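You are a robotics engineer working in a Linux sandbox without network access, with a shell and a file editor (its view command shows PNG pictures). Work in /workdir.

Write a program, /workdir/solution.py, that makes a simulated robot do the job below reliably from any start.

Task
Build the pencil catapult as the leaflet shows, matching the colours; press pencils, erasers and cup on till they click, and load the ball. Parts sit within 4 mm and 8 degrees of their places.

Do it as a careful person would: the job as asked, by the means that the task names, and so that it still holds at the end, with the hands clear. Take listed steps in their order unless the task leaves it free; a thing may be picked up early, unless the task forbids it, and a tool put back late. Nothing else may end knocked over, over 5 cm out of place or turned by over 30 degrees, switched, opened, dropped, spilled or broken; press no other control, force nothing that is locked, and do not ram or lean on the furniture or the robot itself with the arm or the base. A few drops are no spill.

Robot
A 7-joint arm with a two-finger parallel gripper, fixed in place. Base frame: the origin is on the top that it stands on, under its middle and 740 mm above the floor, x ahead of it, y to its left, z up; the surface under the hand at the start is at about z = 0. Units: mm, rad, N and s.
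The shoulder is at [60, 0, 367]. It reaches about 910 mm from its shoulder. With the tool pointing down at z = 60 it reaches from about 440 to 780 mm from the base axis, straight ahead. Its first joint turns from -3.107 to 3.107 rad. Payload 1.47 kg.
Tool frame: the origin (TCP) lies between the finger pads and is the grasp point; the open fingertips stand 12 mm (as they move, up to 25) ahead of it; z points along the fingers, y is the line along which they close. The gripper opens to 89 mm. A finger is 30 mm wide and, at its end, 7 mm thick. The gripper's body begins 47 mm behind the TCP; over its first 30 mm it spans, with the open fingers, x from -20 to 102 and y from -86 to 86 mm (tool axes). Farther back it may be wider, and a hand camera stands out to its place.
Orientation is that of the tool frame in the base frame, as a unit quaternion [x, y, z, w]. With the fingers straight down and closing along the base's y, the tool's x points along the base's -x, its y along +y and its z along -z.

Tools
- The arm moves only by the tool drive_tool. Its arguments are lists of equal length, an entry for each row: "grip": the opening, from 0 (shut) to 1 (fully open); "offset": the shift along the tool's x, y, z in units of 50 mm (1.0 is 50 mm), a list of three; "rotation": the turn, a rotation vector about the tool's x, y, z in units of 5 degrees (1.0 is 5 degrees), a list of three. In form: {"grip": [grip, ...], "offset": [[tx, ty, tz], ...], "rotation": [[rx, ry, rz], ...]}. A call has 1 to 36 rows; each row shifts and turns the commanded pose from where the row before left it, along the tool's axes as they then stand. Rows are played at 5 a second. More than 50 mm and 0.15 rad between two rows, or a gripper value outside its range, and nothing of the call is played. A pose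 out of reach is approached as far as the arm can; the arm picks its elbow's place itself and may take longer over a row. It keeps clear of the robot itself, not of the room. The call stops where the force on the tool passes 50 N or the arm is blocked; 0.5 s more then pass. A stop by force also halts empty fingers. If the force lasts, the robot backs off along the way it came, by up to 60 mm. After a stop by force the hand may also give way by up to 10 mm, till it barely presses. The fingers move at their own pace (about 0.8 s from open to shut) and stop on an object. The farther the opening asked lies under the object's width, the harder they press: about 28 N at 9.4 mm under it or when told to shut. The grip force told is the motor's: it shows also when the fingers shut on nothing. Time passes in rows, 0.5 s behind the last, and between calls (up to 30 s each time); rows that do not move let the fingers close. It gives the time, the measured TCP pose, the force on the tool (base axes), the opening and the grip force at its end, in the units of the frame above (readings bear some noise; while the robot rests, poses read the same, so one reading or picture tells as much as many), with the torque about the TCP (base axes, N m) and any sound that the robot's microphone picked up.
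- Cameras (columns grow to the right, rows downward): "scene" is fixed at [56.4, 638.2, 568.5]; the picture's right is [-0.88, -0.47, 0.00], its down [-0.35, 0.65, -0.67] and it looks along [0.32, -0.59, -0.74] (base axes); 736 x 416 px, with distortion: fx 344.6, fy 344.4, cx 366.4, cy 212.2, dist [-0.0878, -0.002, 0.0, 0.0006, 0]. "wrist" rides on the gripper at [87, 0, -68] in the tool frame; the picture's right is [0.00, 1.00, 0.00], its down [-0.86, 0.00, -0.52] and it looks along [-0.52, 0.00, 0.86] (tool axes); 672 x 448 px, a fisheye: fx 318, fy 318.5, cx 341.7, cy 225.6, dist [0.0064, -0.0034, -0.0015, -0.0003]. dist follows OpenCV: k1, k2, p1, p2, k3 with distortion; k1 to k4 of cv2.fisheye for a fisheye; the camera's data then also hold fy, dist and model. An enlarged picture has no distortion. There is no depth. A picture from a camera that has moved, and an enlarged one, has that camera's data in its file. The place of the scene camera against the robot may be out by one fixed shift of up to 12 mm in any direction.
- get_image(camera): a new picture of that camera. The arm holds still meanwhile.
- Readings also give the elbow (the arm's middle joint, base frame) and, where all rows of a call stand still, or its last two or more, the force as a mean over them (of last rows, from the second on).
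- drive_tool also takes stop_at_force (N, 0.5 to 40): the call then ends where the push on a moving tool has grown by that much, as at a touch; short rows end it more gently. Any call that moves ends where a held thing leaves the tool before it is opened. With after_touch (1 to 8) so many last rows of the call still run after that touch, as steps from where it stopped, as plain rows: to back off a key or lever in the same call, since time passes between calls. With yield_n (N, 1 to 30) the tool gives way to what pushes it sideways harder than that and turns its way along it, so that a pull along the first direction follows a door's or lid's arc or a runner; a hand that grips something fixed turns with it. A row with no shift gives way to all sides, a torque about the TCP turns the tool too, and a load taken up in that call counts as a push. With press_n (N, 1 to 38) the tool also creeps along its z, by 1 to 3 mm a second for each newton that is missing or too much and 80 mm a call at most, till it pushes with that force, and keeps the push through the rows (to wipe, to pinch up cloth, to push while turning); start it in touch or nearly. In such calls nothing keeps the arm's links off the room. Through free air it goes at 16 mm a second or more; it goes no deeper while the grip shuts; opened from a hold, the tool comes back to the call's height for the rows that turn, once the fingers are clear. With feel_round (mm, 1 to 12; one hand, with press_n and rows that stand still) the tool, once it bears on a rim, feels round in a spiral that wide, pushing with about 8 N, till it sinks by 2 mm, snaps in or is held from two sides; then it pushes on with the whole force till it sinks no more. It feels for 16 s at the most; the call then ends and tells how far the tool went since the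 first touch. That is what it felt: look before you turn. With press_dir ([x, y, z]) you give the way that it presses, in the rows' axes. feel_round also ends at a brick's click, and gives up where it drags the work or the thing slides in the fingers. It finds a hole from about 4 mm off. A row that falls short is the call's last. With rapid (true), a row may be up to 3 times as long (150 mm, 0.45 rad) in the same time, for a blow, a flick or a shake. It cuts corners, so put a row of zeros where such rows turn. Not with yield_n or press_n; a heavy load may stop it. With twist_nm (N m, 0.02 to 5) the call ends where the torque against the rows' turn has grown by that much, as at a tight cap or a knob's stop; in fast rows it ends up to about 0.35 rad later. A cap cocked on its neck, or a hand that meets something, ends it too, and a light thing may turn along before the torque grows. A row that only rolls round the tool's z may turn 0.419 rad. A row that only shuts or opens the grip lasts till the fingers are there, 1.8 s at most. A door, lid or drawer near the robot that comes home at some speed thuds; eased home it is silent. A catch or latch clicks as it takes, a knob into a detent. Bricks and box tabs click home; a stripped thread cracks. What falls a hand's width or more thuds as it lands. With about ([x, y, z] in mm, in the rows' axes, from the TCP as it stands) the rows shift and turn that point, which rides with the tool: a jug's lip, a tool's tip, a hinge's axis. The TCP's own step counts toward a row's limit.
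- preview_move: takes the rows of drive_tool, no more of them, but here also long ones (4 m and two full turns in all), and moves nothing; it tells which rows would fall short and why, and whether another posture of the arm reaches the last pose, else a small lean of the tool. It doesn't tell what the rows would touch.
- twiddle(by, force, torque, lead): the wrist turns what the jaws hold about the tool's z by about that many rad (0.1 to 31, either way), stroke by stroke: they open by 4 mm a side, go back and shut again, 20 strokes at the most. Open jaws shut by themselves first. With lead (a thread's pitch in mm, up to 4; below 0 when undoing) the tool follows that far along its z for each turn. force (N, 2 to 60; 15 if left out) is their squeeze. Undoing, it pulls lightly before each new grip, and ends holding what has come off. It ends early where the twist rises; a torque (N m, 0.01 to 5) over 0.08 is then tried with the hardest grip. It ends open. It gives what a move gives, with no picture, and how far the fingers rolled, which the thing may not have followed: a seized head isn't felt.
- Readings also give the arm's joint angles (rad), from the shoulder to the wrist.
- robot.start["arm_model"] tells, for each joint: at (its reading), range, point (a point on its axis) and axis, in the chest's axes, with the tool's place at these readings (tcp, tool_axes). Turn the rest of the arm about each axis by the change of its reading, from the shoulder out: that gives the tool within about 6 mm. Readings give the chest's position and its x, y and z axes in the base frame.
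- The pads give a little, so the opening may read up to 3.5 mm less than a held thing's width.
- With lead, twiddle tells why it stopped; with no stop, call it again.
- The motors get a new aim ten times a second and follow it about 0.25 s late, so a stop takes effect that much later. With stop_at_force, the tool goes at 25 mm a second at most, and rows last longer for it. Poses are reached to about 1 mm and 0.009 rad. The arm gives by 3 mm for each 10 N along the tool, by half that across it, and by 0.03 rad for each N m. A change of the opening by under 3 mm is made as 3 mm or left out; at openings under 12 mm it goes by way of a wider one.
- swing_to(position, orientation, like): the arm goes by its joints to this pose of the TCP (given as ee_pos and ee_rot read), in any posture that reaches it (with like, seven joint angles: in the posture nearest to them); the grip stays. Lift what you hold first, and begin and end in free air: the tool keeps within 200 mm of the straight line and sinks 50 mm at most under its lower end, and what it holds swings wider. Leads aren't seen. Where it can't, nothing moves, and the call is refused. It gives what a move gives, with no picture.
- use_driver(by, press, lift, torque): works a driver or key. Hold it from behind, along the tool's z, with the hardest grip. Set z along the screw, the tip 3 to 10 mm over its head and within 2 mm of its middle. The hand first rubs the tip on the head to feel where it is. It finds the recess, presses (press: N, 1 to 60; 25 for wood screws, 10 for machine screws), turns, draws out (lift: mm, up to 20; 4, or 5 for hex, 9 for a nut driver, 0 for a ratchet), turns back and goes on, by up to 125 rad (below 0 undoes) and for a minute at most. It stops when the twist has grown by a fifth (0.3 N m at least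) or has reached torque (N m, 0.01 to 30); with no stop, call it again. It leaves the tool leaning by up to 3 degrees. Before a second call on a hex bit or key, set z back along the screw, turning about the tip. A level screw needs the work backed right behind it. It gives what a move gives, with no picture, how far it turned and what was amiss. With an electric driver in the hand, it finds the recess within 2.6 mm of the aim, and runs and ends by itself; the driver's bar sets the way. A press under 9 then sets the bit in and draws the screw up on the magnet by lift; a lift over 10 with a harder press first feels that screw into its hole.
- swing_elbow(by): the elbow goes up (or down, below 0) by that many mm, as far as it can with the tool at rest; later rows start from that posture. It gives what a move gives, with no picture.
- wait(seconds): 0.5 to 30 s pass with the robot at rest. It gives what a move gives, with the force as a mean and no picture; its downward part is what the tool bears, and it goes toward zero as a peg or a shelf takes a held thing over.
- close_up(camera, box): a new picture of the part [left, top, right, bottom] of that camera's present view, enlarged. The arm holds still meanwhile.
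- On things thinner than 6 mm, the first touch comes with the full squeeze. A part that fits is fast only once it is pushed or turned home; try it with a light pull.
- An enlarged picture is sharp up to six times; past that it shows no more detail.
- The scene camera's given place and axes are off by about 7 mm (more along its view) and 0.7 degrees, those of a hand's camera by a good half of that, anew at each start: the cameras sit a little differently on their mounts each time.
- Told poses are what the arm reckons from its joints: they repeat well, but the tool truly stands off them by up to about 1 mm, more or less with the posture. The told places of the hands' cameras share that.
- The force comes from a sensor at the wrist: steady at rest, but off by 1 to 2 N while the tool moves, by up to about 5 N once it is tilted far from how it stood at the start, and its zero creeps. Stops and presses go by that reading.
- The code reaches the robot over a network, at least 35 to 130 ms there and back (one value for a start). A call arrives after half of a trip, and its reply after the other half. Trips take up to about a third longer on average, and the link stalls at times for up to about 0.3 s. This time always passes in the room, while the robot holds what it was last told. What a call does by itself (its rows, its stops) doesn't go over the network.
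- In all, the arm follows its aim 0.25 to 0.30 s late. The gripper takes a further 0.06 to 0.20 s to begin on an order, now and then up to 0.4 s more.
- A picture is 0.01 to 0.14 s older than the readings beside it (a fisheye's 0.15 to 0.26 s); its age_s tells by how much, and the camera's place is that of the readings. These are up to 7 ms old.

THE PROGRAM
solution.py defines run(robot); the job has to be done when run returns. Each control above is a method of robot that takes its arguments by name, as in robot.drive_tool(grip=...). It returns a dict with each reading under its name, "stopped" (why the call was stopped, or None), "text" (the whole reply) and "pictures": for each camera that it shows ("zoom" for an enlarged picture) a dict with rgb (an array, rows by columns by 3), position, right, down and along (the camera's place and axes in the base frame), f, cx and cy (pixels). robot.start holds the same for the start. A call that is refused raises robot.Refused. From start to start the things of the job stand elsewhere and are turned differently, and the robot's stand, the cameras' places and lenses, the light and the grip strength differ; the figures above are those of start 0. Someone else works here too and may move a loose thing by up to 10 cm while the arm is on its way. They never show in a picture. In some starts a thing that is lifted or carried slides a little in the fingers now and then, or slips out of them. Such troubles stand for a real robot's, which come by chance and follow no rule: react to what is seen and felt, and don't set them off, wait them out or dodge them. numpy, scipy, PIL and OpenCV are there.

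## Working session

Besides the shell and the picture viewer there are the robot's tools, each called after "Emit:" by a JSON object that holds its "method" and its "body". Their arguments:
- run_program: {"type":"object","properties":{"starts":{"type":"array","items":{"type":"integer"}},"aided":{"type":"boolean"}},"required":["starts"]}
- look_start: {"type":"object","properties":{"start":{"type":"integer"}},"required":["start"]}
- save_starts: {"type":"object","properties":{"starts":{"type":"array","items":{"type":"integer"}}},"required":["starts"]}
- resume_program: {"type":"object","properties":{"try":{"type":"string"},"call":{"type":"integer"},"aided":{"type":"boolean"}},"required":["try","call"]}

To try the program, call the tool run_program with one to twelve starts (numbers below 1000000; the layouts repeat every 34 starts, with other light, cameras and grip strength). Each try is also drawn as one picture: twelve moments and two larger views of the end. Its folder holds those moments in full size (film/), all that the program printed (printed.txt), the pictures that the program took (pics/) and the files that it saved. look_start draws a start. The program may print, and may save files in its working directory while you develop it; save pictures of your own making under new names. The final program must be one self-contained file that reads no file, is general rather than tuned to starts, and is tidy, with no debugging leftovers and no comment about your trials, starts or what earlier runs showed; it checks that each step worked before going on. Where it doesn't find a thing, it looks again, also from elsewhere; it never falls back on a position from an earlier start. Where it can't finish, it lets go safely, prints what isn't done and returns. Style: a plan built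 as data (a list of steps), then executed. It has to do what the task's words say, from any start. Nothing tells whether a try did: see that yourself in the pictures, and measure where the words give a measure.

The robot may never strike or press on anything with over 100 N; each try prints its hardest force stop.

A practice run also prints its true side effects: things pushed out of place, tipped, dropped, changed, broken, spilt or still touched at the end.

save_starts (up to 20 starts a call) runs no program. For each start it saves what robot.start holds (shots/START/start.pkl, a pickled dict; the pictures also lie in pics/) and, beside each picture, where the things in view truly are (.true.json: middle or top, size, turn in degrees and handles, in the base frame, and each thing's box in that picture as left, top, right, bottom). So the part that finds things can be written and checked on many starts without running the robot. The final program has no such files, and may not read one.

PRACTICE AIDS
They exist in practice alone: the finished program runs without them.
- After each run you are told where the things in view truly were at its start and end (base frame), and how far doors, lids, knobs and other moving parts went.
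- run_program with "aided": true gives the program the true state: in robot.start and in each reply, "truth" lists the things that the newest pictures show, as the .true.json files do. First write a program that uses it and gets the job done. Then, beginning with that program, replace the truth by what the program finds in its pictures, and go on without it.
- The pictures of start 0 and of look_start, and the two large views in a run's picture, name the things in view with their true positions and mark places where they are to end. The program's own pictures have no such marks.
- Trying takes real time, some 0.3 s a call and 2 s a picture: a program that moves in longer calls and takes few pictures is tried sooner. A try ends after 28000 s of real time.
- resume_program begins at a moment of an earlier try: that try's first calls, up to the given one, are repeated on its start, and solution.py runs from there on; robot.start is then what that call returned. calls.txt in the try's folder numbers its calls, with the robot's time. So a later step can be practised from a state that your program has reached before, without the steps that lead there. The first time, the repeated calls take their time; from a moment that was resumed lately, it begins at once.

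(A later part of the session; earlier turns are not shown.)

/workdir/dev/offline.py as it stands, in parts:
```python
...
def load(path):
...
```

```bash
cd /workdir && cat src/30_hand.py src/35_view.py
```

```text
# ------------------------------------------------------------------------- the hand and the arm

FULL_OPENING, PAD_HALF_WIDTH, PAD_HEEL = 89, 15.5, -15
HAND_BODY = [box((-22, 22), (-52, 52), (-75, -46), rounding=10), box((-32, 32), (-52, 52), (-125, -75), rounding=15),
             box((-38, 38), (-47, 47), (-158, -125), rounding=25), box((-39, 39), (-54, 39), (-190, -158), rounding=35),
             box((-59, -30), (-17, 17), (-123, -84)),
             box((-16, 16), (-15, 15), (-28, 1)).moved(frame((87, 0, -68), turn(EY, -31))),
             box((-80, -16), (-7, 7), (-28, -15)).moved(frame((87, 0, -68), turn(EY, -31)))]


def fingertip(opening):
    """How far the fingertips stand ahead of the TCP."""
    return np.sqrt(55 ** 2 - (opening / 2 - 9) ** 2) - 30


def fingers(opening):
    """Pads, finger bones, knuckles and links."""
    y, tip, wide = opening / 2, fingertip(opening), (-PAD_HALF_WIDTH, PAD_HALF_WIDTH)
    link = np.interp(opening, (0, 16, 89), (53, 60, 86))
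    pieces = [(wide, (y, y + 7), (tip - 40, tip)), ((-10, 10), (y + 7, y + 13.5), (tip - 40, tip - 11)),
              ((-15, 15), (y, y + 20), (tip - 56, tip - 40)), ((-15, 15), (y, y + 34), (-50, tip - 56)),
              ((-9, 9), (y + 20, link), (-75, tip - 62))]
    return [box(x, np.multiply(side, across), z) for x, across, z in pieces for side in (1, -1)]


class Hand:
    """The hand's shape at a given opening."""

    @staticmethod
    @functools.cache
    def clusters(opening):
        """Surface points, in clusters, with the margin that each has to keep."""
        groups = ((fingers(opening)[:4], 4, 0), (fingers(opening)[4:], 7, 2), (HAND_BODY[:5], 10, 3), (HAND_BODY[5:], 10, 4))
        return [(np.vstack([s.skin(spacing) for s in solids]), margin) for solids, spacing, margin in groups]

    @staticmethod
    @functools.cache
    def screen(opening):
        return Obstacles(s.grown(0.6) for s in fingers(opening) + HAND_BODY[:1])

    @classmethod
    def clearance(cls, obstacles, pose, opening):
        least = np.inf
        for points, margin in cls.clusters(round(opening)):
            least = min(least, obstacles.clearance(apply(pose, points), margin))
            if least < 0:
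                break
        return least


class Kinematics:
    """Forward and inverse kinematics in the robot's base frame, for many postures at once."""
    LINK_RADII = np.array([55, 52, 55, 50, 48, 48, 48, 50, 46, 46, 44, 42.])

    def __init__(self, start):
        model, chest = start['arm_model'], np.array(start['chest position'])
        self.at, self.range = np.array(model['at']), np.array(model['range'])
        self.axis, self.point = unit(model['axis']), np.array(model['point']) + chest
        axes = Rotation.from_matrix(np.transpose(model['tool_axes'])).as_matrix()
        self.tool = frame(model['tcp'] + chest, axes)
        self.skew = np.array([np.cross(np.eye(3), a) for a in self.axis])

    def forward(self, joints):
        """The tool's poses, and the joints' axes and points."""
        joints = np.atleast_2d(joints)
        axes, shift = np.tile(np.eye(3), (len(joints), 1, 1)), np.zeros((len(joints), 3))
        hinges, points = [], []
        for k, by in enumerate((joints - self.at).T[:, :, None, None]):
            hinges.append(axes @ self.axis[k])
            points.append(axes @ self.point[k] + shift)
            axes = axes @ (np.eye(3) + np.sin(by) * self.skew[k] + (1 - np.cos(by)) * self.skew[k] @ self.skew[k])
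            shift = points[-1] - axes @ self.point[k]
        poses = np.tile(np.eye(4), (len(joints), 1, 1))
        poses[:, :3, :3], poses[:, :3, 3] = axes @ self.tool[:3, :3], axes @ self.tool[:3, 3] + shift
        return poses, np.stack(hinges, 1), np.stack(points, 1)

    def solve(self, goals, seeds, elbow_pull=0.3, rounds=30):
        """Postures near the seeds that reach the goals, and which of them do so within range."""
        joints = np.array(seeds, float)
        for k in range(rounds + 1):
            poses, hinges, points = self.forward(joints)
            error = np.c_[(goals[:, :3, 3] - poses[:, :3, 3]) / 300,
                          rotvec(goals[:, :3, :3] @ poses[:, :3, :3].transpose(0, 2, 1))]
            if k == rounds:
                break
            slope = np.concatenate([np.cross(hinges, poses[:, None, :3, 3] - points) / 300, hinges], 2)
            wish = np.zeros_like(joints)
            if k < rounds - 5:
                wish[:, 2] = -elbow_pull * joints[:, 2]
                wish[:, 4::2] = 4 * elbow_pull * (np.clip(joints[:, 4::2], -2.5, 2.5) - joints[:, 4::2])
            gram = slope.transpose(0, 2, 1) @ slope + 5e-4 * np.eye(6)
            rest = error[..., None] - slope.transpose(0, 2, 1) @ wish[..., None]
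            step = wish + (slope @ np.linalg.solve(gram, rest))[..., 0]
            joints += step / np.maximum(1, abs(step).max(1, keepdims=True) / 0.5)
            if elbow_pull:
                joints[:, ::2] = (joints[:, ::2] + np.pi) % (2 * np.pi) - np.pi
        inside = ((joints > self.range[:, 0] + 0.1) & (joints < self.range[:, 1] - 0.1)).all(1)
        return joints, inside & (norm(error) < 0.003) & (self.stretch(points) < 643)

    @staticmethod
    def stretch(points):
        return norm(points[:, 5] - points[:, 1])

    def postures(self, goals):
        """For each goal, the elbow-up postures that reach it, one for each way of holding the wrist."""
        if not len(goals):
            return []
        goals = np.array(goals)
        wrists = ((0, 0.9), (1.6, 1.2), (-1.6, 1.2), (0, -0.8))
        behind = goals[:, :3, 3] - 200 * goals[:, :3, 2] - self.point[0]
        seeds = np.array([[np.arctan2(y, x), 0.3, 0, 2, roll, pitch, 0]
                          for x, y, _ in behind for roll, pitch in wrists])
        goals = np.repeat(goals, len(wrists), 0)
        rest = self.forward(seeds)[0][:, :3, :3].transpose(0, 2, 1) @ goals[:, :3, :3]
        seeds[:, 6] = np.arctan2(rest[:, 1, 0] - rest[:, 0, 1], rest[:, 0, 0] + rest[:, 1, 1])
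        joints, good = self.solve(goals, seeds)
        good &= (abs(joints[:, 2]) < 0.8) & (joints[:, 3] > 0.5)
        return [list(q[ok]) for q, ok in zip(joints.reshape(-1, len(wrists), 7), good.reshape(-1, len(wrists)))]

    def links(self, joints):
        """The middles of balls (LINK_RADII) that cover the arm from above the elbow to the flange."""
        (pose,), (hinge,), (point,) = self.forward(joints)
        wrist, tcp, ahead = point[5], pose[:3, 3], pose[:3, 2]
        forearm = [wrist - hinge[4] * back for back in (240, 170, 110, 50)]
        return np.array([(point[1] + 2 * point[3]) / 3, point[3], wrist - hinge[4] * 320] + forearm
                        + [wrist, wrist + hinge[5] * 35, wrist - hinge[5] * 35, tcp - ahead * 255, tcp - ahead * 205])

    def strain(self, joints):
        """A cost that grows toward the joints' ends, a stretched arm and a straight wrist."""
        room = np.minimum(joints - self.range[:, 0], self.range[:, 1] - joints)
        stretch = self.stretch(self.forward(joints)[2])[0]
        return (np.maximum(0, 0.5 - room).sum() * 4 + max(0, stretch - 610) / 15
                + max(0, 0.25 - abs(joints[5])) * 3 + 0.2 * abs(joints[4]))


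# --------------------------------------------------------------------------------------- pictures

def camera_pose(picture):
    axes = np.column_stack([picture[k] for k in ('right', 'down', 'along')])
    return frame(picture['position'], Rotation.from_matrix(axes).as_matrix())


class View:
    """A picture with its camera, placed in the kit's frame by the arm's present calibration."""

    def __init__(self, picture, arm, told=None, on_hand=True):
        self.arm, self.on_hand = arm, on_hand
        self.rgb = cv2.GaussianBlur(picture['rgb'].astype(np.float32), (0, 0), 0.7)
        self.told = camera_pose(picture) if told is None else told
        self.tool, self.opening = arm.told, arm.opening
        self.focal = np.array([picture['f'], picture.get('fy', picture['f'])])
        self.centre = np.array([picture['cx'], picture['cy']])
        self.fisheye = picture.get('model') == 'fisheye'
        self.dist = np.array(picture.get('dist', np.zeros(5)), float)

    @property
    def pose(self):
        pose = inverse(self.arm.kit) @ self.told
        return pose @ self.arm.camera_error if self.on_hand else pose

    @property
    def eye(self):
        return self.pose[:3, 3]

    def project(self, points):
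        return self.project_local(apply(inverse(self.pose), points))

    def project_local(self, local):
        flat, depth, k = local[..., :2], local[..., 2:], self.dist
        if self.fisheye:
            radius = norm(flat)[..., None] + 1e-9
            a = np.arctan2(radius, depth)
            return flat / radius * a * np.polyval([*k[3::-1], 1], a * a) * self.focal + self.centre
        flat = flat / np.maximum(depth, 1)
        square = np.minimum((flat ** 2).sum(-1, keepdims=True), 3)
        return flat * (1 + k[0] * square + k[1] * square ** 2) * self.focal + self.centre

    def rays(self, pixels):
        pixels = np.array(pixels, float).reshape(-1, 1, 2)
        matrix = np.array([[self.focal[0], 0, self.centre[0]], [0, self.focal[1], self.centre[1]], [0, 0, 1]])
        undistort = cv2.fisheye.undistortPoints if self.fisheye else cv2.undistortPoints
        flat = undistort(pixels, matrix, self.dist).reshape(-1, 2)
        return unit(np.c_[flat, np.ones(len(flat))]) @ self.pose[:3, :3].T

    def on_level(self, pixels, z):
        rays = self.rays(pixels)
        return self.eye + rays * ((z - self.eye[2]) / np.minimum(rays[:, 2:], -0.05))

    def contains(self, pixels, border=3):
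        size = np.array(self.rgb.shape[1::-1])
        inside = ((pixels > border) & (pixels < size - 1 - border)).all(-1)
        return inside & (norm((pixels - self.centre) / self.focal) < 1.03) if self.fisheye else inside

    def mm_per_pixel(self, point):
        return norm(point - self.eye) / self.focal[0]

    def screened(self, points, screens):
        """Which points lie behind the fingers or the given obstacles."""
        hidden = screens.hides(self.eye, points) if screens else np.zeros(len(points), bool)
        if self.on_hand:
            to_tool = inverse(self.tool) @ self.arm.kit
            hidden |= Hand.screen(round(self.opening)).hides(apply(to_tool, self.eye), apply(to_tool, points), 0)
        return hidden


def sample(image, pixels):
    pixels = np.asarray(pixels, np.float32)
    return cv2.remap(image, pixels[..., 0], pixels[..., 1], cv2.INTER_LINEAR, borderMode=cv2.BORDER_REPLICATE)


def blobs(mask):
    """The middles and areas of a mask's connected pieces."""
    _, _, stats, middles = cv2.connectedComponentsWithStats(mask.astype(np.uint8), connectivity=4)
    return middles[1:], stats[1:, cv2.CC_STAT_AREA]


def spot_sockets(view):
    """The kit's pose in the view's frame from the pattern of its coloured rings, or None."""
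    hue, saturation, _ = cv2.split(cv2.cvtColor(view.rgb / 255, cv2.COLOR_RGB2HSV))
    ranges = {'blue': (222, 22, 0.5), 'green': (145, 35, 0.3), 'yellow': (55, 22, 0.5), 'red': (0, 22, 0.35)}
    spots = []
    for colour in SOCKETS:
        middle, spread, least = ranges[colour]
        tinted = abs((hue - middle + 180) % 360 - 180) < spread
        middles, areas = map(np.concatenate, zip(*[blobs(tinted & (saturation > least * k)) for k in (1, 0.65)]))
        if not (areas > 8).any():
            return None
        places = view.on_level(middles[areas > 8], BASE_TOP)
        sizes = areas[areas > 8] * view.mm_per_pixel(places) ** 2 / abs(unit(places - view.eye)[:, 2])
        spots.append(places[(sizes > 150) & (sizes < 1100)] @ [1, 1j, 0])
    pattern = np.array(list(SOCKETS.values())) @ [1, 1j]
    best, least = None, 4
    for first, second in itertools.product(spots[0], spots[3]):
        spin = (second - first) / (pattern[3] - pattern[0])
        if abs(abs(spin) - 1) < 0.08 and len(spots[1]) and len(spots[2]):
            origin = first - spin * pattern[0]
            miss = max(abs(spots[k] - origin - spin * pattern[k]).min() for k in (1, 2))
            if miss < least:
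                best, least = frame((origin.real, origin.imag, 0), turn(UP, np.angle(spin, deg=True))), miss
    return best


def ring_middle(view, middle):
    """The pixel of a ring's middle, from its outer edge; None if the edge is not seen as a circle."""
    middle, spokes = np.array(middle, float), circle(1, 0, 48)
    design = np.c_[spokes[:, :2], np.ones(len(spokes))]
    for span in (4.5, 2.5, 1.6):
        radii = RING_RADIUS + np.linspace(-span, span, 19)
        colours = sample(view.rgb, view.project(middle + spokes[:, None] * radii[:, None]))
        colours = colours / (colours.sum(2, keepdims=True) + 1) if span > 4 else colours
        slope = norm(np.diff(colours, axis=1))
        weight = np.maximum(slope - 0.6 * slope.max(1, keepdims=True), 0) + 1e-9
        edges = weight @ (radii[1:] + radii[:-1]) / 2 / weight.sum(1)
        fit = least_squares(lambda x: design @ x - edges, [0, 0, RING_RADIUS], loss='cauchy', f_scale=0.25)
        middle[:2] += fit.x[:2]
    good = np.percentile(abs(fit.fun), 70) < 0.4 and abs(fit.x[2] - RING_RADIUS) < 0.7
    return view.project(middle) if good else None


def strongest_step(slope, offsets):
    """For each row of slopes, the place of its peak to a fraction of a step."""
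    peak = slope[:, 1:-1].argmax(1) + 1
    before, top, after = (np.take_along_axis(slope, (peak + k)[:, None], 1)[:, 0] for k in (-1, 0, 1))
    between = np.clip(0.5 * (before - after) / np.minimum(before - 2 * top + after, -1e-9), -1, 1)
    return offsets[peak] + between * (offsets[1] - offsets[0]), top


def finger_edges(arm, views):
    """Points on the open fingers' outline (tool frame), with their pixels and the outline's normals there."""
    y, tip = views[0].opening / 2, fingertip(views[0].opening)
    lines = [((-10, y, tip - 0.25), (8, y, tip - 0.25), (0, -1, 0)),
             ((-14.8, y, tip - 8), (-14.8, y, tip - 32), (0, -1, 0)),
             ((14.7, y + 3, tip - 0.6), (14.7, y + 5.5, tip - 0.6), (0, 0, 1))]
    grey = np.mean([view.rgb.mean(2) for view in views], 0)
    to_camera, offsets, found = inverse(arm.mount @ arm.camera_error), np.arange(-8, 8.1, 0.5), []
    for (start, end, outward), side in itertools.product(lines, ([1, 1, 1], [1, -1, 1])):
        points = np.linspace(start, end, 5) * side
        pixels, beyond = (views[0].project_local(apply(to_camera, points + np.multiply(outward, side) * by))
                          for by in (0, 1))
        along = unit(pixels[-1] - pixels[0])
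        normal = unit(beyond[2] - pixels[2] - along * ((beyond[2] - pixels[2]) @ along))
        profile = sample(grey, pixels[:, None] + offsets[:, None] * normal)
        places, _ = strongest_step(np.gradient(profile, axis=1), offsets)
        found += [(point, pixel + place * normal, normal) for point, pixel, place in zip(points, pixels, places)]
    return [np.array(column) for column in zip(*found)]


def calibrate(arm, views, with_fingers=False):
    """Fits the kit's pose and the hand camera's mounting error to the rings and the fingers."""
    rings = np.array([(*place, BASE_TOP) for place in SOCKETS.values()], float)
    seen = []
    for view in views:
        offset = spot_sockets(view)
        for ring in rings:
            pixel = ring_middle(view, ring if offset is None else apply(offset, ring))
            if pixel is not None:
                seen.append((view, ring, pixel, view.mm_per_pixel(ring)))
    if len(seen) < 3:
        raise Trouble('the sockets are not in sight')
    mounts = np.array([inverse(view.tool) @ view.told for view in views])
    arm.mount = frame(mounts[:, :3, 3].mean(0), Rotation.from_matrix(mounts[:, :3, :3]).mean().as_matrix())
    if with_fingers:
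        points, pixels, normals = finger_edges(arm, views)

    def poses(x):
        return arm.kit @ frame(x[:3], turn(UP, x[3])), nudge(np.r_[x[4:7], np.radians(x[7:])])

    def misses(x):
        kit, error = poses(x)
        found = [(v.project_local(apply(inverse(v.told @ error) @ kit, ring)) - pixel) * scale / 0.3
                 for v, ring, pixel, scale in seen]
        if with_fingers:
            off = views[0].project_local(apply(inverse(arm.mount @ error), points)) - pixels
            found.append((off * normals).sum(1) / 0.4)
        return np.r_[np.concatenate(found), kit[2, 3] / 0.7, x[4:7] / 4, x[7:] / 0.4]

    fit = least_squares(misses, np.zeros(10), loss='soft_l1', f_scale=2)
    arm.kit, arm.camera_error = poses(fit.x)
```

```bash
cd /workdir && cat dev/common.py dev/main.py dev/offline.py dev/ed.py dev/lg.sh dev/tr.sh dev/mf.py; ls runs | tail -30
```

```text
# ---- development only
import pickle, time, traceback
LOG = open('log.txt', 'w')
def log(*a):
    print(*a, file=LOG, flush=True)
np.set_printoptions(precision=2, suppress=True, linewidth=200)
RECORD = []
_view_init = View.__init__
def _vi(self, picture, arm, told=None, on_hand=True):
    _view_init(self, picture, arm, told, on_hand)
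    self.raw = picture
    if told is None:
        self.number = len(RECORD)
        RECORD.append(dict(picture=picture, tool=arm.told, opening=arm.opening, on_hand=on_hand, clock=arm.reply['clock']))
View.__init__ = _vi
_swing = Arm.swing
LASTERR=['']
def _sw(self, joints, goal=None):
    q0=self.joints; s = _swing(self, joints, goal)
    if not s: log('  swing REFUSED', q0, joints, LASTERR[0])
    else: log(f"   swing t={self.reply['clock']} {self.pose[:3,3].round(1)} q={self.joints} dq={abs(self.joints-joints).max():.2f} op={self.opening}")
    return s
Arm.swing = _sw
_drive = Arm.drive
def _dr(self, rows, rest=0, **g):
    s = _drive(self, rows, rest, **g)
    extra = [l for l in self.reply['text'].splitlines() if l.split(':')[0] not in ('clock','ee_pos','ee_rot','contact_force','torque','opening','gripper_force','mean force','joint angles','elbow','chest position','chest axes',"joints allow a turn about the tool's z of")]
    log(f"   drive t={self.reply['clock']} n={len(rows['grip'])} {g or ''} {self.pose[:3,3].round(1)} F={self.force.round(1)} op={self.opening} g={self.reply['gripper_force']} {[e[:24] if e.startswith('stopped in row') and 'as was asked' in e else e for e in extra] or ''}")
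    return s
Arm.drive = _dr
import sys, base64, zlib
class Counted:
    def __init__(self, robot, n=0): self._r=robot; self.n=n; self.start=robot.start; self.Refused=robot.Refused
    def __getattr__(self, name):
        f=getattr(self._r,name)
        def g(**k):
            self.n+=1
            try: r=f(**k)
            except self.Refused as e: LASTERR[0]=str(e); raise
            if 'truth' in r: self.truth=r['truth']
            return r
        return g
FITS=[]
_fit=fit_shape
def fit_shape(shape,pose,views,screens,spans,freedom,pivot=None,resting=False,**kw):
    f=_fit(shape,pose,views,screens,spans,freedom,pivot,resting,**kw); who=sys._getframe(1).f_code.co_name
    if who in ('<listcomp>','best','fit_loose'): who=sys._getframe(2).f_code.co_name
    if who in ('best','fit_loose'): who=sys._getframe(3).f_code.co_name
    if who not in ('search','check') or (who=='check' and f.count>=20 and f.support<0.4):
        P=frame(apply(pose,shape.middle)) if pivot is None else pivot; d=inverse(P)@least_change(shape,pose,f.pose)@P
        log(f"  fit#{len(FITS)} {who} {shape.name} v{[v.number for v in views]} sup={f.support:.2f}/{f.worst:.2f} n={f.count} d={d[:3,3]} {np.degrees(rotvec(d[:3,:3]))} at {f.pose[:3,3]}")
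        FITS.append(dict(who=who,shape=shape.name,start=pose,pose=f.pose,views=[v.number for v in views],screens=screens and [(s.pose,s.half,s.rounding) for s in screens.solids],spans=spans,freedom=freedom,pivot=pivot,resting=resting,kw=kw))
    return f
_choose=Builder.choose
def _ch(self,step):
    t=time.time(); p=_choose(self,step); th=p.thing; h=inverse(p.pick.tool)@p.pick.part
    log(f"  plan {'' if p.last else 'REGRIP to '+str(apply(p.place.part,th.shape.middle).round())+str(p.place.part[:3,2])} {th.shape.name} at {th.place.round()} axis {th.pose[:3,2]} c={p.cost:.1f} op={p.pick.opening} pick z{p.pick.tool[:3,2]} place z{p.place.tool[:3,2]} x{p.place.tool[:3,0]} held {h[:3,3].round()} {time.time()-t:.1f}s")
    return p
Builder.choose=_ch
_search=Scene.search
def _se(self,views,*a):
    m=self.missing(); t=time.time(); _search(self,views,*a)
    log(f'  search v{[v.number for v in views]} {time.time()-t:.1f}s', [(x.shape.name, None if x.pose is None else x.place.round().tolist()) for x in m] if len(m)<10 else '')
Scene.search=_se
_tinit=Trouble.__init__
def _ti(self,*a): _tinit(self,*a); log('  TROUBLE',*a)
Trouble.__init__=_ti
def checkpoint(robot,arm,scene,k):
    st=dict(n=robot.n,k=k,arm={a:b for a,b in arm.__dict__.items() if a not in ('robot','model','lens','reply')},lens={**arm.lens,'rgb':arm.lens['rgb']*0},start={a:b for a,b in START.items() if a not in('pictures','truth')},
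        things=[(t.pose,t.last_place,t.fitted) for t in scene.things],steps=[])
    open(f'ck{k}.txt','w').write(base64.b64encode(zlib.compress(pickle.dumps(st))).decode()); log(f'== checkpoint {k} call {robot.n} t={arm.reply["clock"]}')
def save(arm,scene):
    for r in RECORD:
        if isinstance(r['picture']['rgb'],np.ndarray) and r['picture']['rgb'].ndim==3: r['picture']={**r['picture'],'rgb':cv2.imencode('.jpg',r['picture']['rgb'],[1,96,cv2.IMWRITE_JPEG_SAMPLING_FACTOR,cv2.IMWRITE_JPEG_SAMPLING_FACTOR_444])[1]}
    pickle.dump(dict(views=RECORD,kit=arm.kit,error=arm.camera_error,gains=arm.gains,mount=arm.mount,start=START,things=[t.pose for t in scene.things],fits=FITS),open('rec.pkl','wb'))
def boot(robot):
    global START
    if 'RESUME' in globals():
        st=pickle.loads(zlib.decompress(base64.b64decode(RESUME))); now=robot.start; robot=Counted(robot,st['n'])
        START=robot.start={**st['start'],'pictures':{'wrist':st['lens']}}; arm=Arm(robot); arm.__dict__.update(st['arm']); scene=Scene(arm)
        for t,s in zip(scene.things,st['things']): t.pose,t.last_place,t.fitted=s
        return robot,arm,scene,st['k']
    robot=Counted(robot); START=robot.start; arm=Arm(robot); find_kit(arm); scene=Scene(arm); scene.set_up()
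    log('kit',arm.kit[:3,3],arm.camera_error[:3,3],arm.gains,'missing',[t.shape.name for t in scene.missing()])
    return robot,arm,scene,0
def run(robot):
    robot,arm,scene,k0=boot(robot); b=Builder(arm,scene); t0=time.time()
    try:
        for k in range(k0,globals().get('UNTIL',len(PLAN))):
            arm.pause(); checkpoint(robot,arm,scene,k); log('##',PLAN[k]); b.carry_out(PLAN[k])
        arm.pause(); checkpoint(robot,arm,scene,k+1)
        if k==len(PLAN)-1: print('BUILT',arm.reply['clock'])
    except Exception:
        log(traceback.format_exc()); print(PLAN[k],traceback.format_exc()[-200:])
    try: b.withdraw()
    except Exception: log(traceback.format_exc()); print(traceback.format_exc()[-200:])
    log('real',time.time()-t0); save(arm,scene)
import os,pickle,glob,sys
_d=os.getcwd(); os.chdir('/tmp')
for f in sorted(glob.glob('/workdir/src/*.py')): exec(compile(open(f).read(),f,'exec'))
os.chdir(_d)
np.set_printoptions(precision=2, suppress=True, linewidth=200)
class FakeRobot: pass
def load(path):
    d=pickle.load(open(path if path.endswith('.pkl') else path+'/rec.pkl','rb')); r=FakeRobot(); r.start=d['start']; arm=Arm(r)
    arm.kit=d['kit']; arm.camera_error=d['error']; arm.gains=d.get('gains',arm.gains); arm.mount=d.get('mount',arm.mount)
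    class Lazy:
        def __len__(s): return len(d['views'])
        def __getitem__(s,k):
            if isinstance(k,slice): return [s[i] for i in range(len(s))[k]]
            v=d['views'][k]; p=dict(v['picture'])
            if p['rgb'].ndim<3: p['rgb']=cv2.imdecode(p['rgb'],1)
            arm.told=v['tool']; arm.opening=v['opening']; w=View(p,arm,on_hand=v['on_hand']); w.raw=p; w.clock=v['clock']; return w
    return arm,Lazy(),d
def bright(v,S=1):
    im=(255*np.clip(v.raw['rgb'][:,:,::-1]/220.,0,1)**0.75).astype(np.uint8)
    return np.ascontiguousarray(cv2.resize(im,None,fx=S,fy=S,interpolation=cv2.INTER_CUBIC) if S!=1 else im)
def dots(im,uv,col,S=1,r=1):
    for u in np.atleast_2d(uv): cv2.circle(im,tuple(int(x) for x in np.clip((u*S+(S-1)/2)*16,-1e6,1e6)),int(r*16),col,-1,cv2.LINE_AA,4)
def tile(ims,cols,out='/workdir/tmp/m.png'):
    H=max(i.shape[0] for i in ims);W=max(i.shape[1] for i in ims); ims=[np.pad(i,((0,H-i.shape[0]),(0,W-i.shape[1]),(0,0))) for i in ims]
    while len(ims)%cols: ims.append(ims[0]*0)
    cv2.imwrite(out,np.vstack([np.hstack(ims[k:k+cols]) for k in range(0,len(ims),cols)]))

def overlay(v,shape,pose,screens=None,size=400,margin=None):
    pts,nor,*rng=outline(shape,pose,v,screens); im=bright(v)
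    uv=v.project(apply(pose,pts)) if len(pts) else np.zeros((0,2))
    c=v.project(apply(pose,shape.corners)); mid=(c.min(0)+c.max(0))/2; half=min(np.ptp(c,axis=0).max()*0.62+(margin or 0),340)
    S=size/(2*half); M=np.array([[S,0,size/2-mid[0]*S],[0,S,size/2-mid[1]*S]])
    im=cv2.warpAffine(im,M,(size,size),flags=cv2.INTER_CUBIC)
    if len(pts):
        sc=v.mm_per_pixel(apply(pose,shape.middle)); off,s=edge_scores(v,uv,nor,*rng,1/sc); good=(s*(abs(off*sc)<0.45+0.7*sc)).max(1)
        for p,n,g in zip(uv*S+M[:,2],nor,good):
            dots(im,p,(0,255,0) if g>0.35 else (0,255,255) if g>0.15 else (0,0,255),r=1.2)
    return im

def state(run,k):
    import base64,zlib
    st=pickle.loads(zlib.decompress(base64.b64decode(open(f'/workdir/runs/{run}/ck{k}.txt').read()))); r=FakeRobot(); r.start={**st['start'],'pictures':{'wrist':st['lens']}}
    arm=Arm(r); arm.__dict__.update(st['arm']); scene=Scene(arm)
    for t,s in zip(scene.things,st['things']): t.pose,t.last_place,t.fitted=s
    return arm,scene
def sub(f,*pairs):
    p='/workdir/'+f; s=open(p).read()
    for a,b in zip(pairs[::2],pairs[1::2]):
        assert a in s,(f,a); s=s.replace(a,b)
    open(p,'w').write(s)
def cut(f,a,b,new):
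    p='/workdir/'+f; s=open(p).read(); i=s.index(a); j=s.index(b,i) if b else len(s)
    open(p,'w').write(s[:i]+new+s[j:])
#!/bin/bash
# lg.sh run [from-pattern] [to-pattern]: compact log
sed -e 's/q=\[[^]]*\] //; s/   drive t=/ d /; s/   swing t=/ s /; s/{.stop_at_force.: \([0-9]*\)}/S\1/; s/  */ /g; s/\[ /[/g; s/ \]/]/g; s/ g=[0-9.]*//' -e "s/'stops so far: [^']*'\(, \)\?//; s/ \[\]//; s/\['stopped in row [0-9]*: the fo'\]/STOP/; s/ n=[0-9]* \(\[\|S\)/ \1/" runs/$1/log.txt | awk -v p="$2" -v e="$3" 'f&&e!=""&&$0~e{exit} f||p==""||$0~p{f=1;print}' | cut -c1-${W:-200}
#!/bin/bash
# tr.sh run from to : only plans, searches, troubles, stops and best measure fits
dev/lg.sh "$@" | awk '/fit#.* measure /{split($0,a,"sup="); v=a[2]+0; if(v>=m){m=v;b=$0}; next} {if(b)print b; b=""; m=0} /^##|plan|search|TROUBLE|STOP|heard|left the|reach|fit#.*check/{print}' | cut -c1-${W:-150}
# mf.py RUN start:fit ...  overlays of fits from several starts
exec(open('/workdir/dev/fits.py').read().split("if __name__")[0])
ims=[];cache={};size=int(os.environ.get('S',320))
for a in sys.argv[2:]:
    s,ks=a.split(':')
    if s not in cache: cache[s]=load(f'/workdir/runs/{sys.argv[1]}_start{s}')
    arm,views,d=cache[s]
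    for k in ks.split(','):
        if k[0]=='v': im=bright(views[int(k[1:])]); ims.append(cv2.resize(im,(size,size*im.shape[0]//im.shape[1]),interpolation=cv2.INTER_AREA)); continue
        f=d['fits'][int(k)]
        for n in f['views']:
            im=overlay(views[n],SH[f['shape']],f['pose'],screens_of(f),size,10); cv2.putText(im,f"s{s} {k} {f['who']} v{n}",(4,14),0,0.45,(255,0,255),1); ims.append(im)
tile(ims,int(os.environ.get('C',4)))
015_start1
016_start1
017_start1
018_start1
019_start1
020_start10
020_start11
020_start12
020_start13
020_start2
020_start3
020_start4
020_start5
020_start6
020_start7
020_start8
020_start9
021_start0
021_start1
021_start10
021_start11
021_start2
021_start3
021_start4
021_start5
021_start6
021_start7
021_start8
021_start9
022_start0
```

```bash
cd /workdir && for s in 2 3 4 5 10; do echo "=== $s"; awk '/^## /{s=$0} /TROUBLE/{print s,$0}' runs/021_start$s/log.txt | uniq -c | cut -c1-150; done; dev/lg.sh 021_start4 "red eraser on" | head -50 | cut -c1-260
```

```text
=== 2
      8 ## step 3, tube on the yellow pencil   TROUBLE the tube is not where it was
=== 3
      8 ## step 3, tube on the yellow pencil   TROUBLE the tube is not where it was
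=== 4
      1 ## step 3, tube on the green pencil   TROUBLE the fingers met something beside the tube
      1 ## step 3, tube on the green pencil   TROUBLE the tube is not where it was
      8 ## step 7, red eraser on its pencil   TROUBLE the hand met something
=== 5
      1 ## step 7, blue eraser on its pencil   TROUBLE no free way to the next pose
      1 ## step 7, blue eraser on its pencil   TROUBLE the blue eraser cannot be put there in this hold
      1 ## step 7, blue eraser on its pencil   TROUBLE no free way to the next pose
      2 ## step 7, blue eraser on its pencil   TROUBLE the blue eraser cannot be put there in this hold
      1 ## step 7, blue eraser on its pencil   TROUBLE a swing was stopped: the held thing left the tool; the commanded pose is now the measured one
      1 ## step 7, blue eraser on its pencil   TROUBLE the blue eraser cannot be put there in this hold
      1 ## step 7, blue eraser on its pencil   TROUBLE the blue eraser slipped out of the fingers
      2 ## step 8, cup on the arm's peg   TROUBLE the cup is not in its place
      1 ## step 8, cup on the arm's peg   TROUBLE a swing was stopped: the held thing left the tool; the commanded pose is now the measured one
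      1 ## step 8, cup on the arm's peg   TROUBLE the cup slipped out of the fingers
      1 ## step 8, cup on the arm's peg   TROUBLE the cup is not in its place
      1 ## step 9, ball in the cup   TROUBLE the hand met something on its way in
      1 ## step 9, ball in the cup   TROUBLE the ball has slid too far in the fingers
      2 ## step 9, ball in the cup   TROUBLE the hand met something on its way in
=== 10
      1 ## step 7, blue eraser on its pencil   TROUBLE no free way to the next pose
      8 ## step 7, red eraser on its pencil   TROUBLE the hand met something
## step 7, red eraser on its pencil
 plan red eraser at [-91. -219. 19.] axis [-0.66 -0.75 -0.] c=11.0 op=31.4 pick z[0.17 0.19 -0.97] place z[-0. -0.97 -0.26] x[0. 0.26 -0.97] held [18. 0. 27.] 0.8s
 s 618.9 [-37. -75.3 225.4] dq=0.00 op=24.0
 s 622.3 [189.7 -437.6 210.6] dq=0.02 op=24.0
 s 625.8 [-49.2 -263. 182.8] dq=0.03 op=24.0
 s 627.2 [-49.8 -262.8 122.4] dq=0.04 op=24.0
 d 628.3 [-49.9 -262.7 122.4] F=[0.3 0.5 0.7] op=31.2 
 d 629.4 [-64.4 -250. 111.5] F=[0.2 0.3 0.6] op=31.2 ["out of reach, approached as far as the arm can: row 1 (row 1: the arm would meet the robot's body; short by 12.0 mm and 0.0 rad)"]
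 TROUBLE the hand met something
 plan red eraser at [-91. -219. 19.] axis [-0.66 -0.75 -0.] c=10.5 op=31.4 pick z[0.17 0.19 -0.97] place z[-0. -0.97 -0.26] x[0. 0.26 -0.97] held [18. 0. 27.] 0.8s
 s 631.2 [-49.2 -262.6 122.9] dq=0.05 op=31.2
 d 632.0 [-49.4 -262.4 122.7] F=[-0.1 0.5 0.3] op=31.2 
 d 633.2 [-65.2 -250.1 110.7] F=[0.4 -0. 0.5] op=31.2 ["out of reach, approached as far as the arm can: row 1 (row 1: the arm would meet the robot's body; short by 12.0 mm and 0.0 rad)"]
 TROUBLE the hand met something
 plan red eraser at [-91. -219. 19.] axis [-0.66 -0.75 -0.] c=10.5 op=31.4 pick z[0.17 0.19 -0.97] place z[-0. -0.97 -0.26] x[0. 0.26 -0.97] held [18. 0. 27.] 0.8s
 s 634.9 [-49.7 -263. 122.6] dq=0.06 op=31.2
 d 635.8 [-49.8 -262.9 122.4] F=[0.1 0.3 0.3] op=31.2 
 d 636.9 [-64.8 -250.4 110.9] F=[0.1 0.3 0.6] op=31.2 ["out of reach, approached as far as the arm can: row 1 (row 1: the arm would meet the robot's body; short by 12.0 mm and 0.0 rad)"]
 TROUBLE the hand met something
 plan red eraser at [-91. -219. 19.] axis [-0.66 -0.75 -0.] c=10.5 op=31.4 pick z[0.17 0.19 -0.97] place z[-0. -0.97 -0.26] x[0. 0.26 -0.97] held [18. 0. 27.] 0.8s
 s 638.6 [-49.5 -262.9 122.8] dq=0.06 op=31.2
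 d 639.6 [-49.8 -262.8 122.6] F=[0.1 0.4 0.7] op=31.2 
 d 640.7 [-65.3 -249.9 111.4] F=[0. 0.2 0.7] op=31.2 ["out of reach, approached as far as the arm can: row 1 (row 1: the arm would meet the robot's body; short by 12.0 mm and 0.0 rad)"]
 TROUBLE the hand met something
 plan red eraser at [-91. -219. 19.] axis [-0.66 -0.75 -0.] c=10.5 op=31.4 pick z[0.17 0.19 -0.97] place z[-0. -0.97 -0.26] x[0. 0.26 -0.97] held [18. 0. 27.] 0.8s
 s 642.5 [-49.7 -263.2 123.] dq=0.07 op=31.2
 d 643.3 [-50. -263.1 122.9] F=[0. 0.3 0.4] op=31.2 
 d 644.4 [-65.2 -250.1 111.] F=[-0.1 0.4 0.4] op=31.2 ["out of reach, approached as far as the arm can: row 1 (row 1: the arm would meet the robot's body; short by 12.0 mm and 0.0 rad)"]
 TROUBLE the hand met something
 plan red eraser at [-91. -219. 19.] axis [-0.66 -0.75 -0.] c=10.5 op=31.4 pick z[0.17 0.19 -0.97] place z[-0. -0.97 -0.26] x[0. 0.26 -0.97] held [18. 0. 27.] 0.7s
 s 646.1 [-49.8 -263. 123.2] dq=0.08 op=31.2
 d 647.0 [-49.9 -262.9 123.1] F=[-0.3 0.3 0.4] op=31.2 
 d 648.0 [-64.7 -249.9 111.3] F=[0.2 0.4 0.6] op=31.2 ["out of reach, approached as far as the arm can: row 1 (row 1: the arm would meet the robot's body; short by 12.0 mm and 0.0 rad)"]
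 TROUBLE the hand met something
 plan red eraser at [-91. -219. 19.] axis [-0.66 -0.75 -0.] c=10.5 op=31.4 pick z[0.17 0.19 -0.97] place z[-0. -0.97 -0.26] x[0. 0.26 -0.97] held [18. 0. 27.] 0.9s
 s 649.7 [-49.5 -262.5 123.] dq=0.08 op=31.2
 d 650.6 [-49.7 -262.5 122.8] F=[0.2 0.3 0.3] op=31.2 
 d 651.6 [-64.7 -250. 111.3] F=[-0.1 0.2 0.6] op=31.2 ["out of reach, approached as far as the arm can: row 1 (row 1: the arm would meet the robot's body; short by 12.0 mm and 0.0 rad)"]
 TROUBLE the hand met something
 plan red eraser at [-91. -219. 19.] axis [-0.66 -0.75 -0.] c=10.5 op=31.4 pick z[0.17 0.19 -0.97] place z[-0. -0.97 -0.26] x[0. 0.26 -0.97] held [18. 0. 27.] 0.8s
 s 653.4 [-49.6 -263. 123.1] dq=0.09 op=31.2
 d 654.2 [-49.7 -263.1 122.9] F=[-0.2 0.4 0.6] op=31.2 
 d 655.3 [-64.5 -250. 111.1] F=[0. 0.4 0.4] op=31.2 ["out of reach, approached as far as the arm can: row 1 (row 1: the arm would meet the robot's body; short by 12.0 mm and 0.0 rad)"]
 TROUBLE the hand met something
Traceback (most recent call last):
 File "solution.py", line 2140, in run
 arm.pause(); checkpoint(robot,arm,scene,k); log('##',PLAN[k]); b.carry_out(PLAN[k])
 ~~~~~~~~~~~^^^^^^^^^
 File "solution.py", line 2015, in carry_out
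 self.install(step)
```

```bash
cd /workdir && grep -n "robot's body" runs/021_start*/log.txt | cut -c1-420 | head -20; python3 - <<'E'
import pickle
s=pickle.load(open('shots/4/start.pkl','rb'))
import pprint
pprint.pprint(s['arm_model'])
E
```

```text
runs/021_start10/log.txt:347:   drive t=461.7 n=2  [ -90.8 -194.2  126.7] F=[-0.2 -0.1  0.1] op=30.1 g=0.1 ["out of reach, approached as far as the arm can: row 2 (row 2: the arm would meet the robot's body; short by 11.0 mm and 0.035 rad)"]
runs/021_start10/log.txt:490:   drive t=615.9 n=3  [ -81.5 -302.9  105.6] F=[-0.1  0.2  0.1] op=31.2 g=0.0 ["out of reach, approached as far as the arm can: row 2 (row 2: the arm would meet the robot's body; short by 35.0 mm and 0.0 rad)"]
runs/021_start10/log.txt:495:   drive t=619.6 n=3  [ -82.1 -302.5  105.2] F=[0.1 0.2 0. ] op=31.2 g=0.0 ["out of reach, approached as far as the arm can: row 2 (row 2: the arm would meet the robot's body; short by 35.0 mm and 0.0 rad)"]
runs/021_start10/log.txt:500:   drive t=623.5 n=3  [ -81.8 -303.   105. ] F=[-0.2  0.2  0. ] op=31.2 g=0.0 ["out of reach, approached as far as the arm can: row 2 (row 2: the arm would meet the robot's body; short by 35.0 mm and 0.0 rad)"]
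runs/021_start10/log.txt:505:   drive t=627.2 n=3  [ -82.1 -302.7  104.9] F=[-0.3  0.1 -0.2] op=31.2 g=0.1 ["out of reach, approached as far as the arm can: row 2 (row 2: the arm would meet the robot's body; short by 35.0 mm and 0.0 rad)"]
runs/021_start10/log.txt:510:   drive t=630.9 n=3  [ -82.  -302.7  104.7] F=[-0.2  0.2 -0.2] op=31.2 g=0.1 ["out of reach, approached as far as the arm can: row 2 (row 2: the arm would meet the robot's body; short by 35.0 mm and 0.0 rad)"]
runs/021_start10/log.txt:515:   drive t=634.7 n=3  [ -82.3 -302.4  105.3] F=[-0.2  0.4  0. ] op=31.2 g=0.1 ["out of reach, approached as far as the arm can: row 2 (row 2: the arm would meet the robot's body; short by 35.0 mm and 0.0 rad)"]
runs/021_start10/log.txt:520:   drive t=638.5 n=3  [ -82.2 -302.7  105.2] F=[ 0.3  0.1 -0.1] op=31.2 g=0.1 ["out of reach, approached as far as the arm can: row 2 (row 2: the arm would meet the robot's body; short by 35.0 mm and 0.0 rad)"]
runs/021_start10/log.txt:525:   drive t=642.3 n=3  [ -82.1 -302.9  104.8] F=[-0.1  0.3 -0.3] op=31.2 g=0.0 ["out of reach, approached as far as the arm can: row 2 (row 2: the arm would meet the robot's body; short by 35.0 mm and 0.0 rad)"]
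runs/021_start10/log.txt:547:   drive t=643.1 n=3 {'stop_at_force': 10} [ -81.9 -302.8  104.9] F=[ 0.   0.3 -0.2] op=31.2 g=0.1 ["out of reach, approached as far as the arm can: row 1 (row 1: the arm would meet the robot's body; short by 33.0 mm and 0.0 rad)"]
runs/021_start4/log.txt:521:   drive t=629.4 n=3  [ -64.4 -250.   111.5] F=[0.2 0.3 0.6] op=31.2 g=0.1 ["out of reach, approached as far as the arm can: row 1 (row 1: the arm would meet the robot's body; short by 12.0 mm and 0.0 rad)"]
runs/021_start4/log.txt:526:   drive t=633.2 n=3  [ -65.2 -250.1  110.7] F=[ 0.4 -0.   0.5] op=31.2 g=0.0 ["out of reach, approached as far as the arm can: row 1 (row 1: the arm would meet the robot's body; short by 12.0 mm and 0.0 rad)"]
runs/021_start4/log.txt:531:   drive t=636.9 n=3  [ -64.8 -250.4  110.9] F=[0.1 0.3 0.6] op=31.2 g=0.0 ["out of reach, approached as far as the arm can: row 1 (row 1: the arm would meet the robot's body; short by 12.0 mm and 0.0 rad)"]
runs/021_start4/log.txt:536:   drive t=640.7 n=3  [ -65.3 -249.9  111.4] F=[0.  0.2 0.7] op=31.2 g=0.0 ["out of reach, approached as far as the arm can: row 1 (row 1: the arm would meet the robot's body; short by 12.0 mm and 0.0 rad)"]
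runs/021_start4/log.txt:541:   drive t=644.4 n=3  [ -65.2 -250.1  111. ] F=[-0.1  0.4  0.4] op=31.2 g=0.0 ["out of reach, approached as far as the arm can: row 1 (row 1: the arm would meet the robot's body; short by 12.0 mm and 0.0 rad)"]
runs/021_start4/log.txt:546:   drive t=648.0 n=3  [ -64.7 -249.9  111.3] F=[0.2 0.4 0.6] op=31.2 g=0.0 ["out of reach, approached as far as the arm can: row 1 (row 1: the arm would meet the robot's body; short by 12.0 mm and 0.0 rad)"]
runs/021_start4/log.txt:551:   drive t=651.6 n=3  [ -64.7 -250.   111.3] F=[-0.1  0.2  0.6] op=31.2 g=0.0 ["out of reach, approached as far as the arm can: row 1 (row 1: the arm would meet the robot's body; short by 12.0 mm and 0.0 rad)"]
runs/021_start4/log.txt:556:   drive t=655.3 n=3  [ -64.5 -250.   111.1] F=[0.  0.4 0.4] op=31.2 g=0.1 ["out of reach, approached as far as the arm can: row 1 (row 1: the arm would meet the robot's body; short by 12.0 mm and 0.0 rad)"]
runs/021_start4/log.txt:578:   drive t=656.2 n=3 {'stop_at_force': 10} [ -64.5 -249.9  111.1] F=[-0.3  0.2  0.5] op=31.2 g=0.1 ["out of reach, approached as far as the arm can: row 1 (row 1: the arm would meet the robot's body; short by 33.0 mm and 0.0 rad)"]
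{'at': [0.92258, -0.19513, 0.09669, 2.22826, 0.02042, 1.10933, -2.13297],
 'axis': [[0.0, 0.0, 1.0],
          [-0.7972, 0.6037, 0.0],
          [-0.1171, -0.1546, 0.981],
          [-0.8507, 0.5254, -0.0187],
          [0.4772, 0.7568, -0.4467],
          [-0.846, 0.5332, -0.0004],
          [-0.0005, -0.0016, -1.0]],
 'point': [[60.0, 0.0, 0.0],
           [60.0, 0.0, 0.0],
           [25.7, -45.3, 287.5],
           [52.6, -1.4, 297.6],
           [233.1, 288.0, 213.9],
           [233.1, 288.0, 213.9],
           [273.6, 352.1, 116.8]],
 'range': [[-3.05433, 3.05433],
           [-2.02458, 2.05949],
           [-3.05433, 3.05433],
           [-0.05236, 3.15905],
           [-3.05433, 3.05433],
           [-1.65806, 3.10669],
           [-3.05433, 3.05433]],
 'slides': [False, False, False, False, False, False, False],
 'tcp': [273.5, 351.9, -33.0],
 'tool_axes': [[-1.0, 0.0002, 0.0005],
               [0.0002, 1.0, -0.0016],
               [-0.0005, -0.0016, -1.0]]}
```

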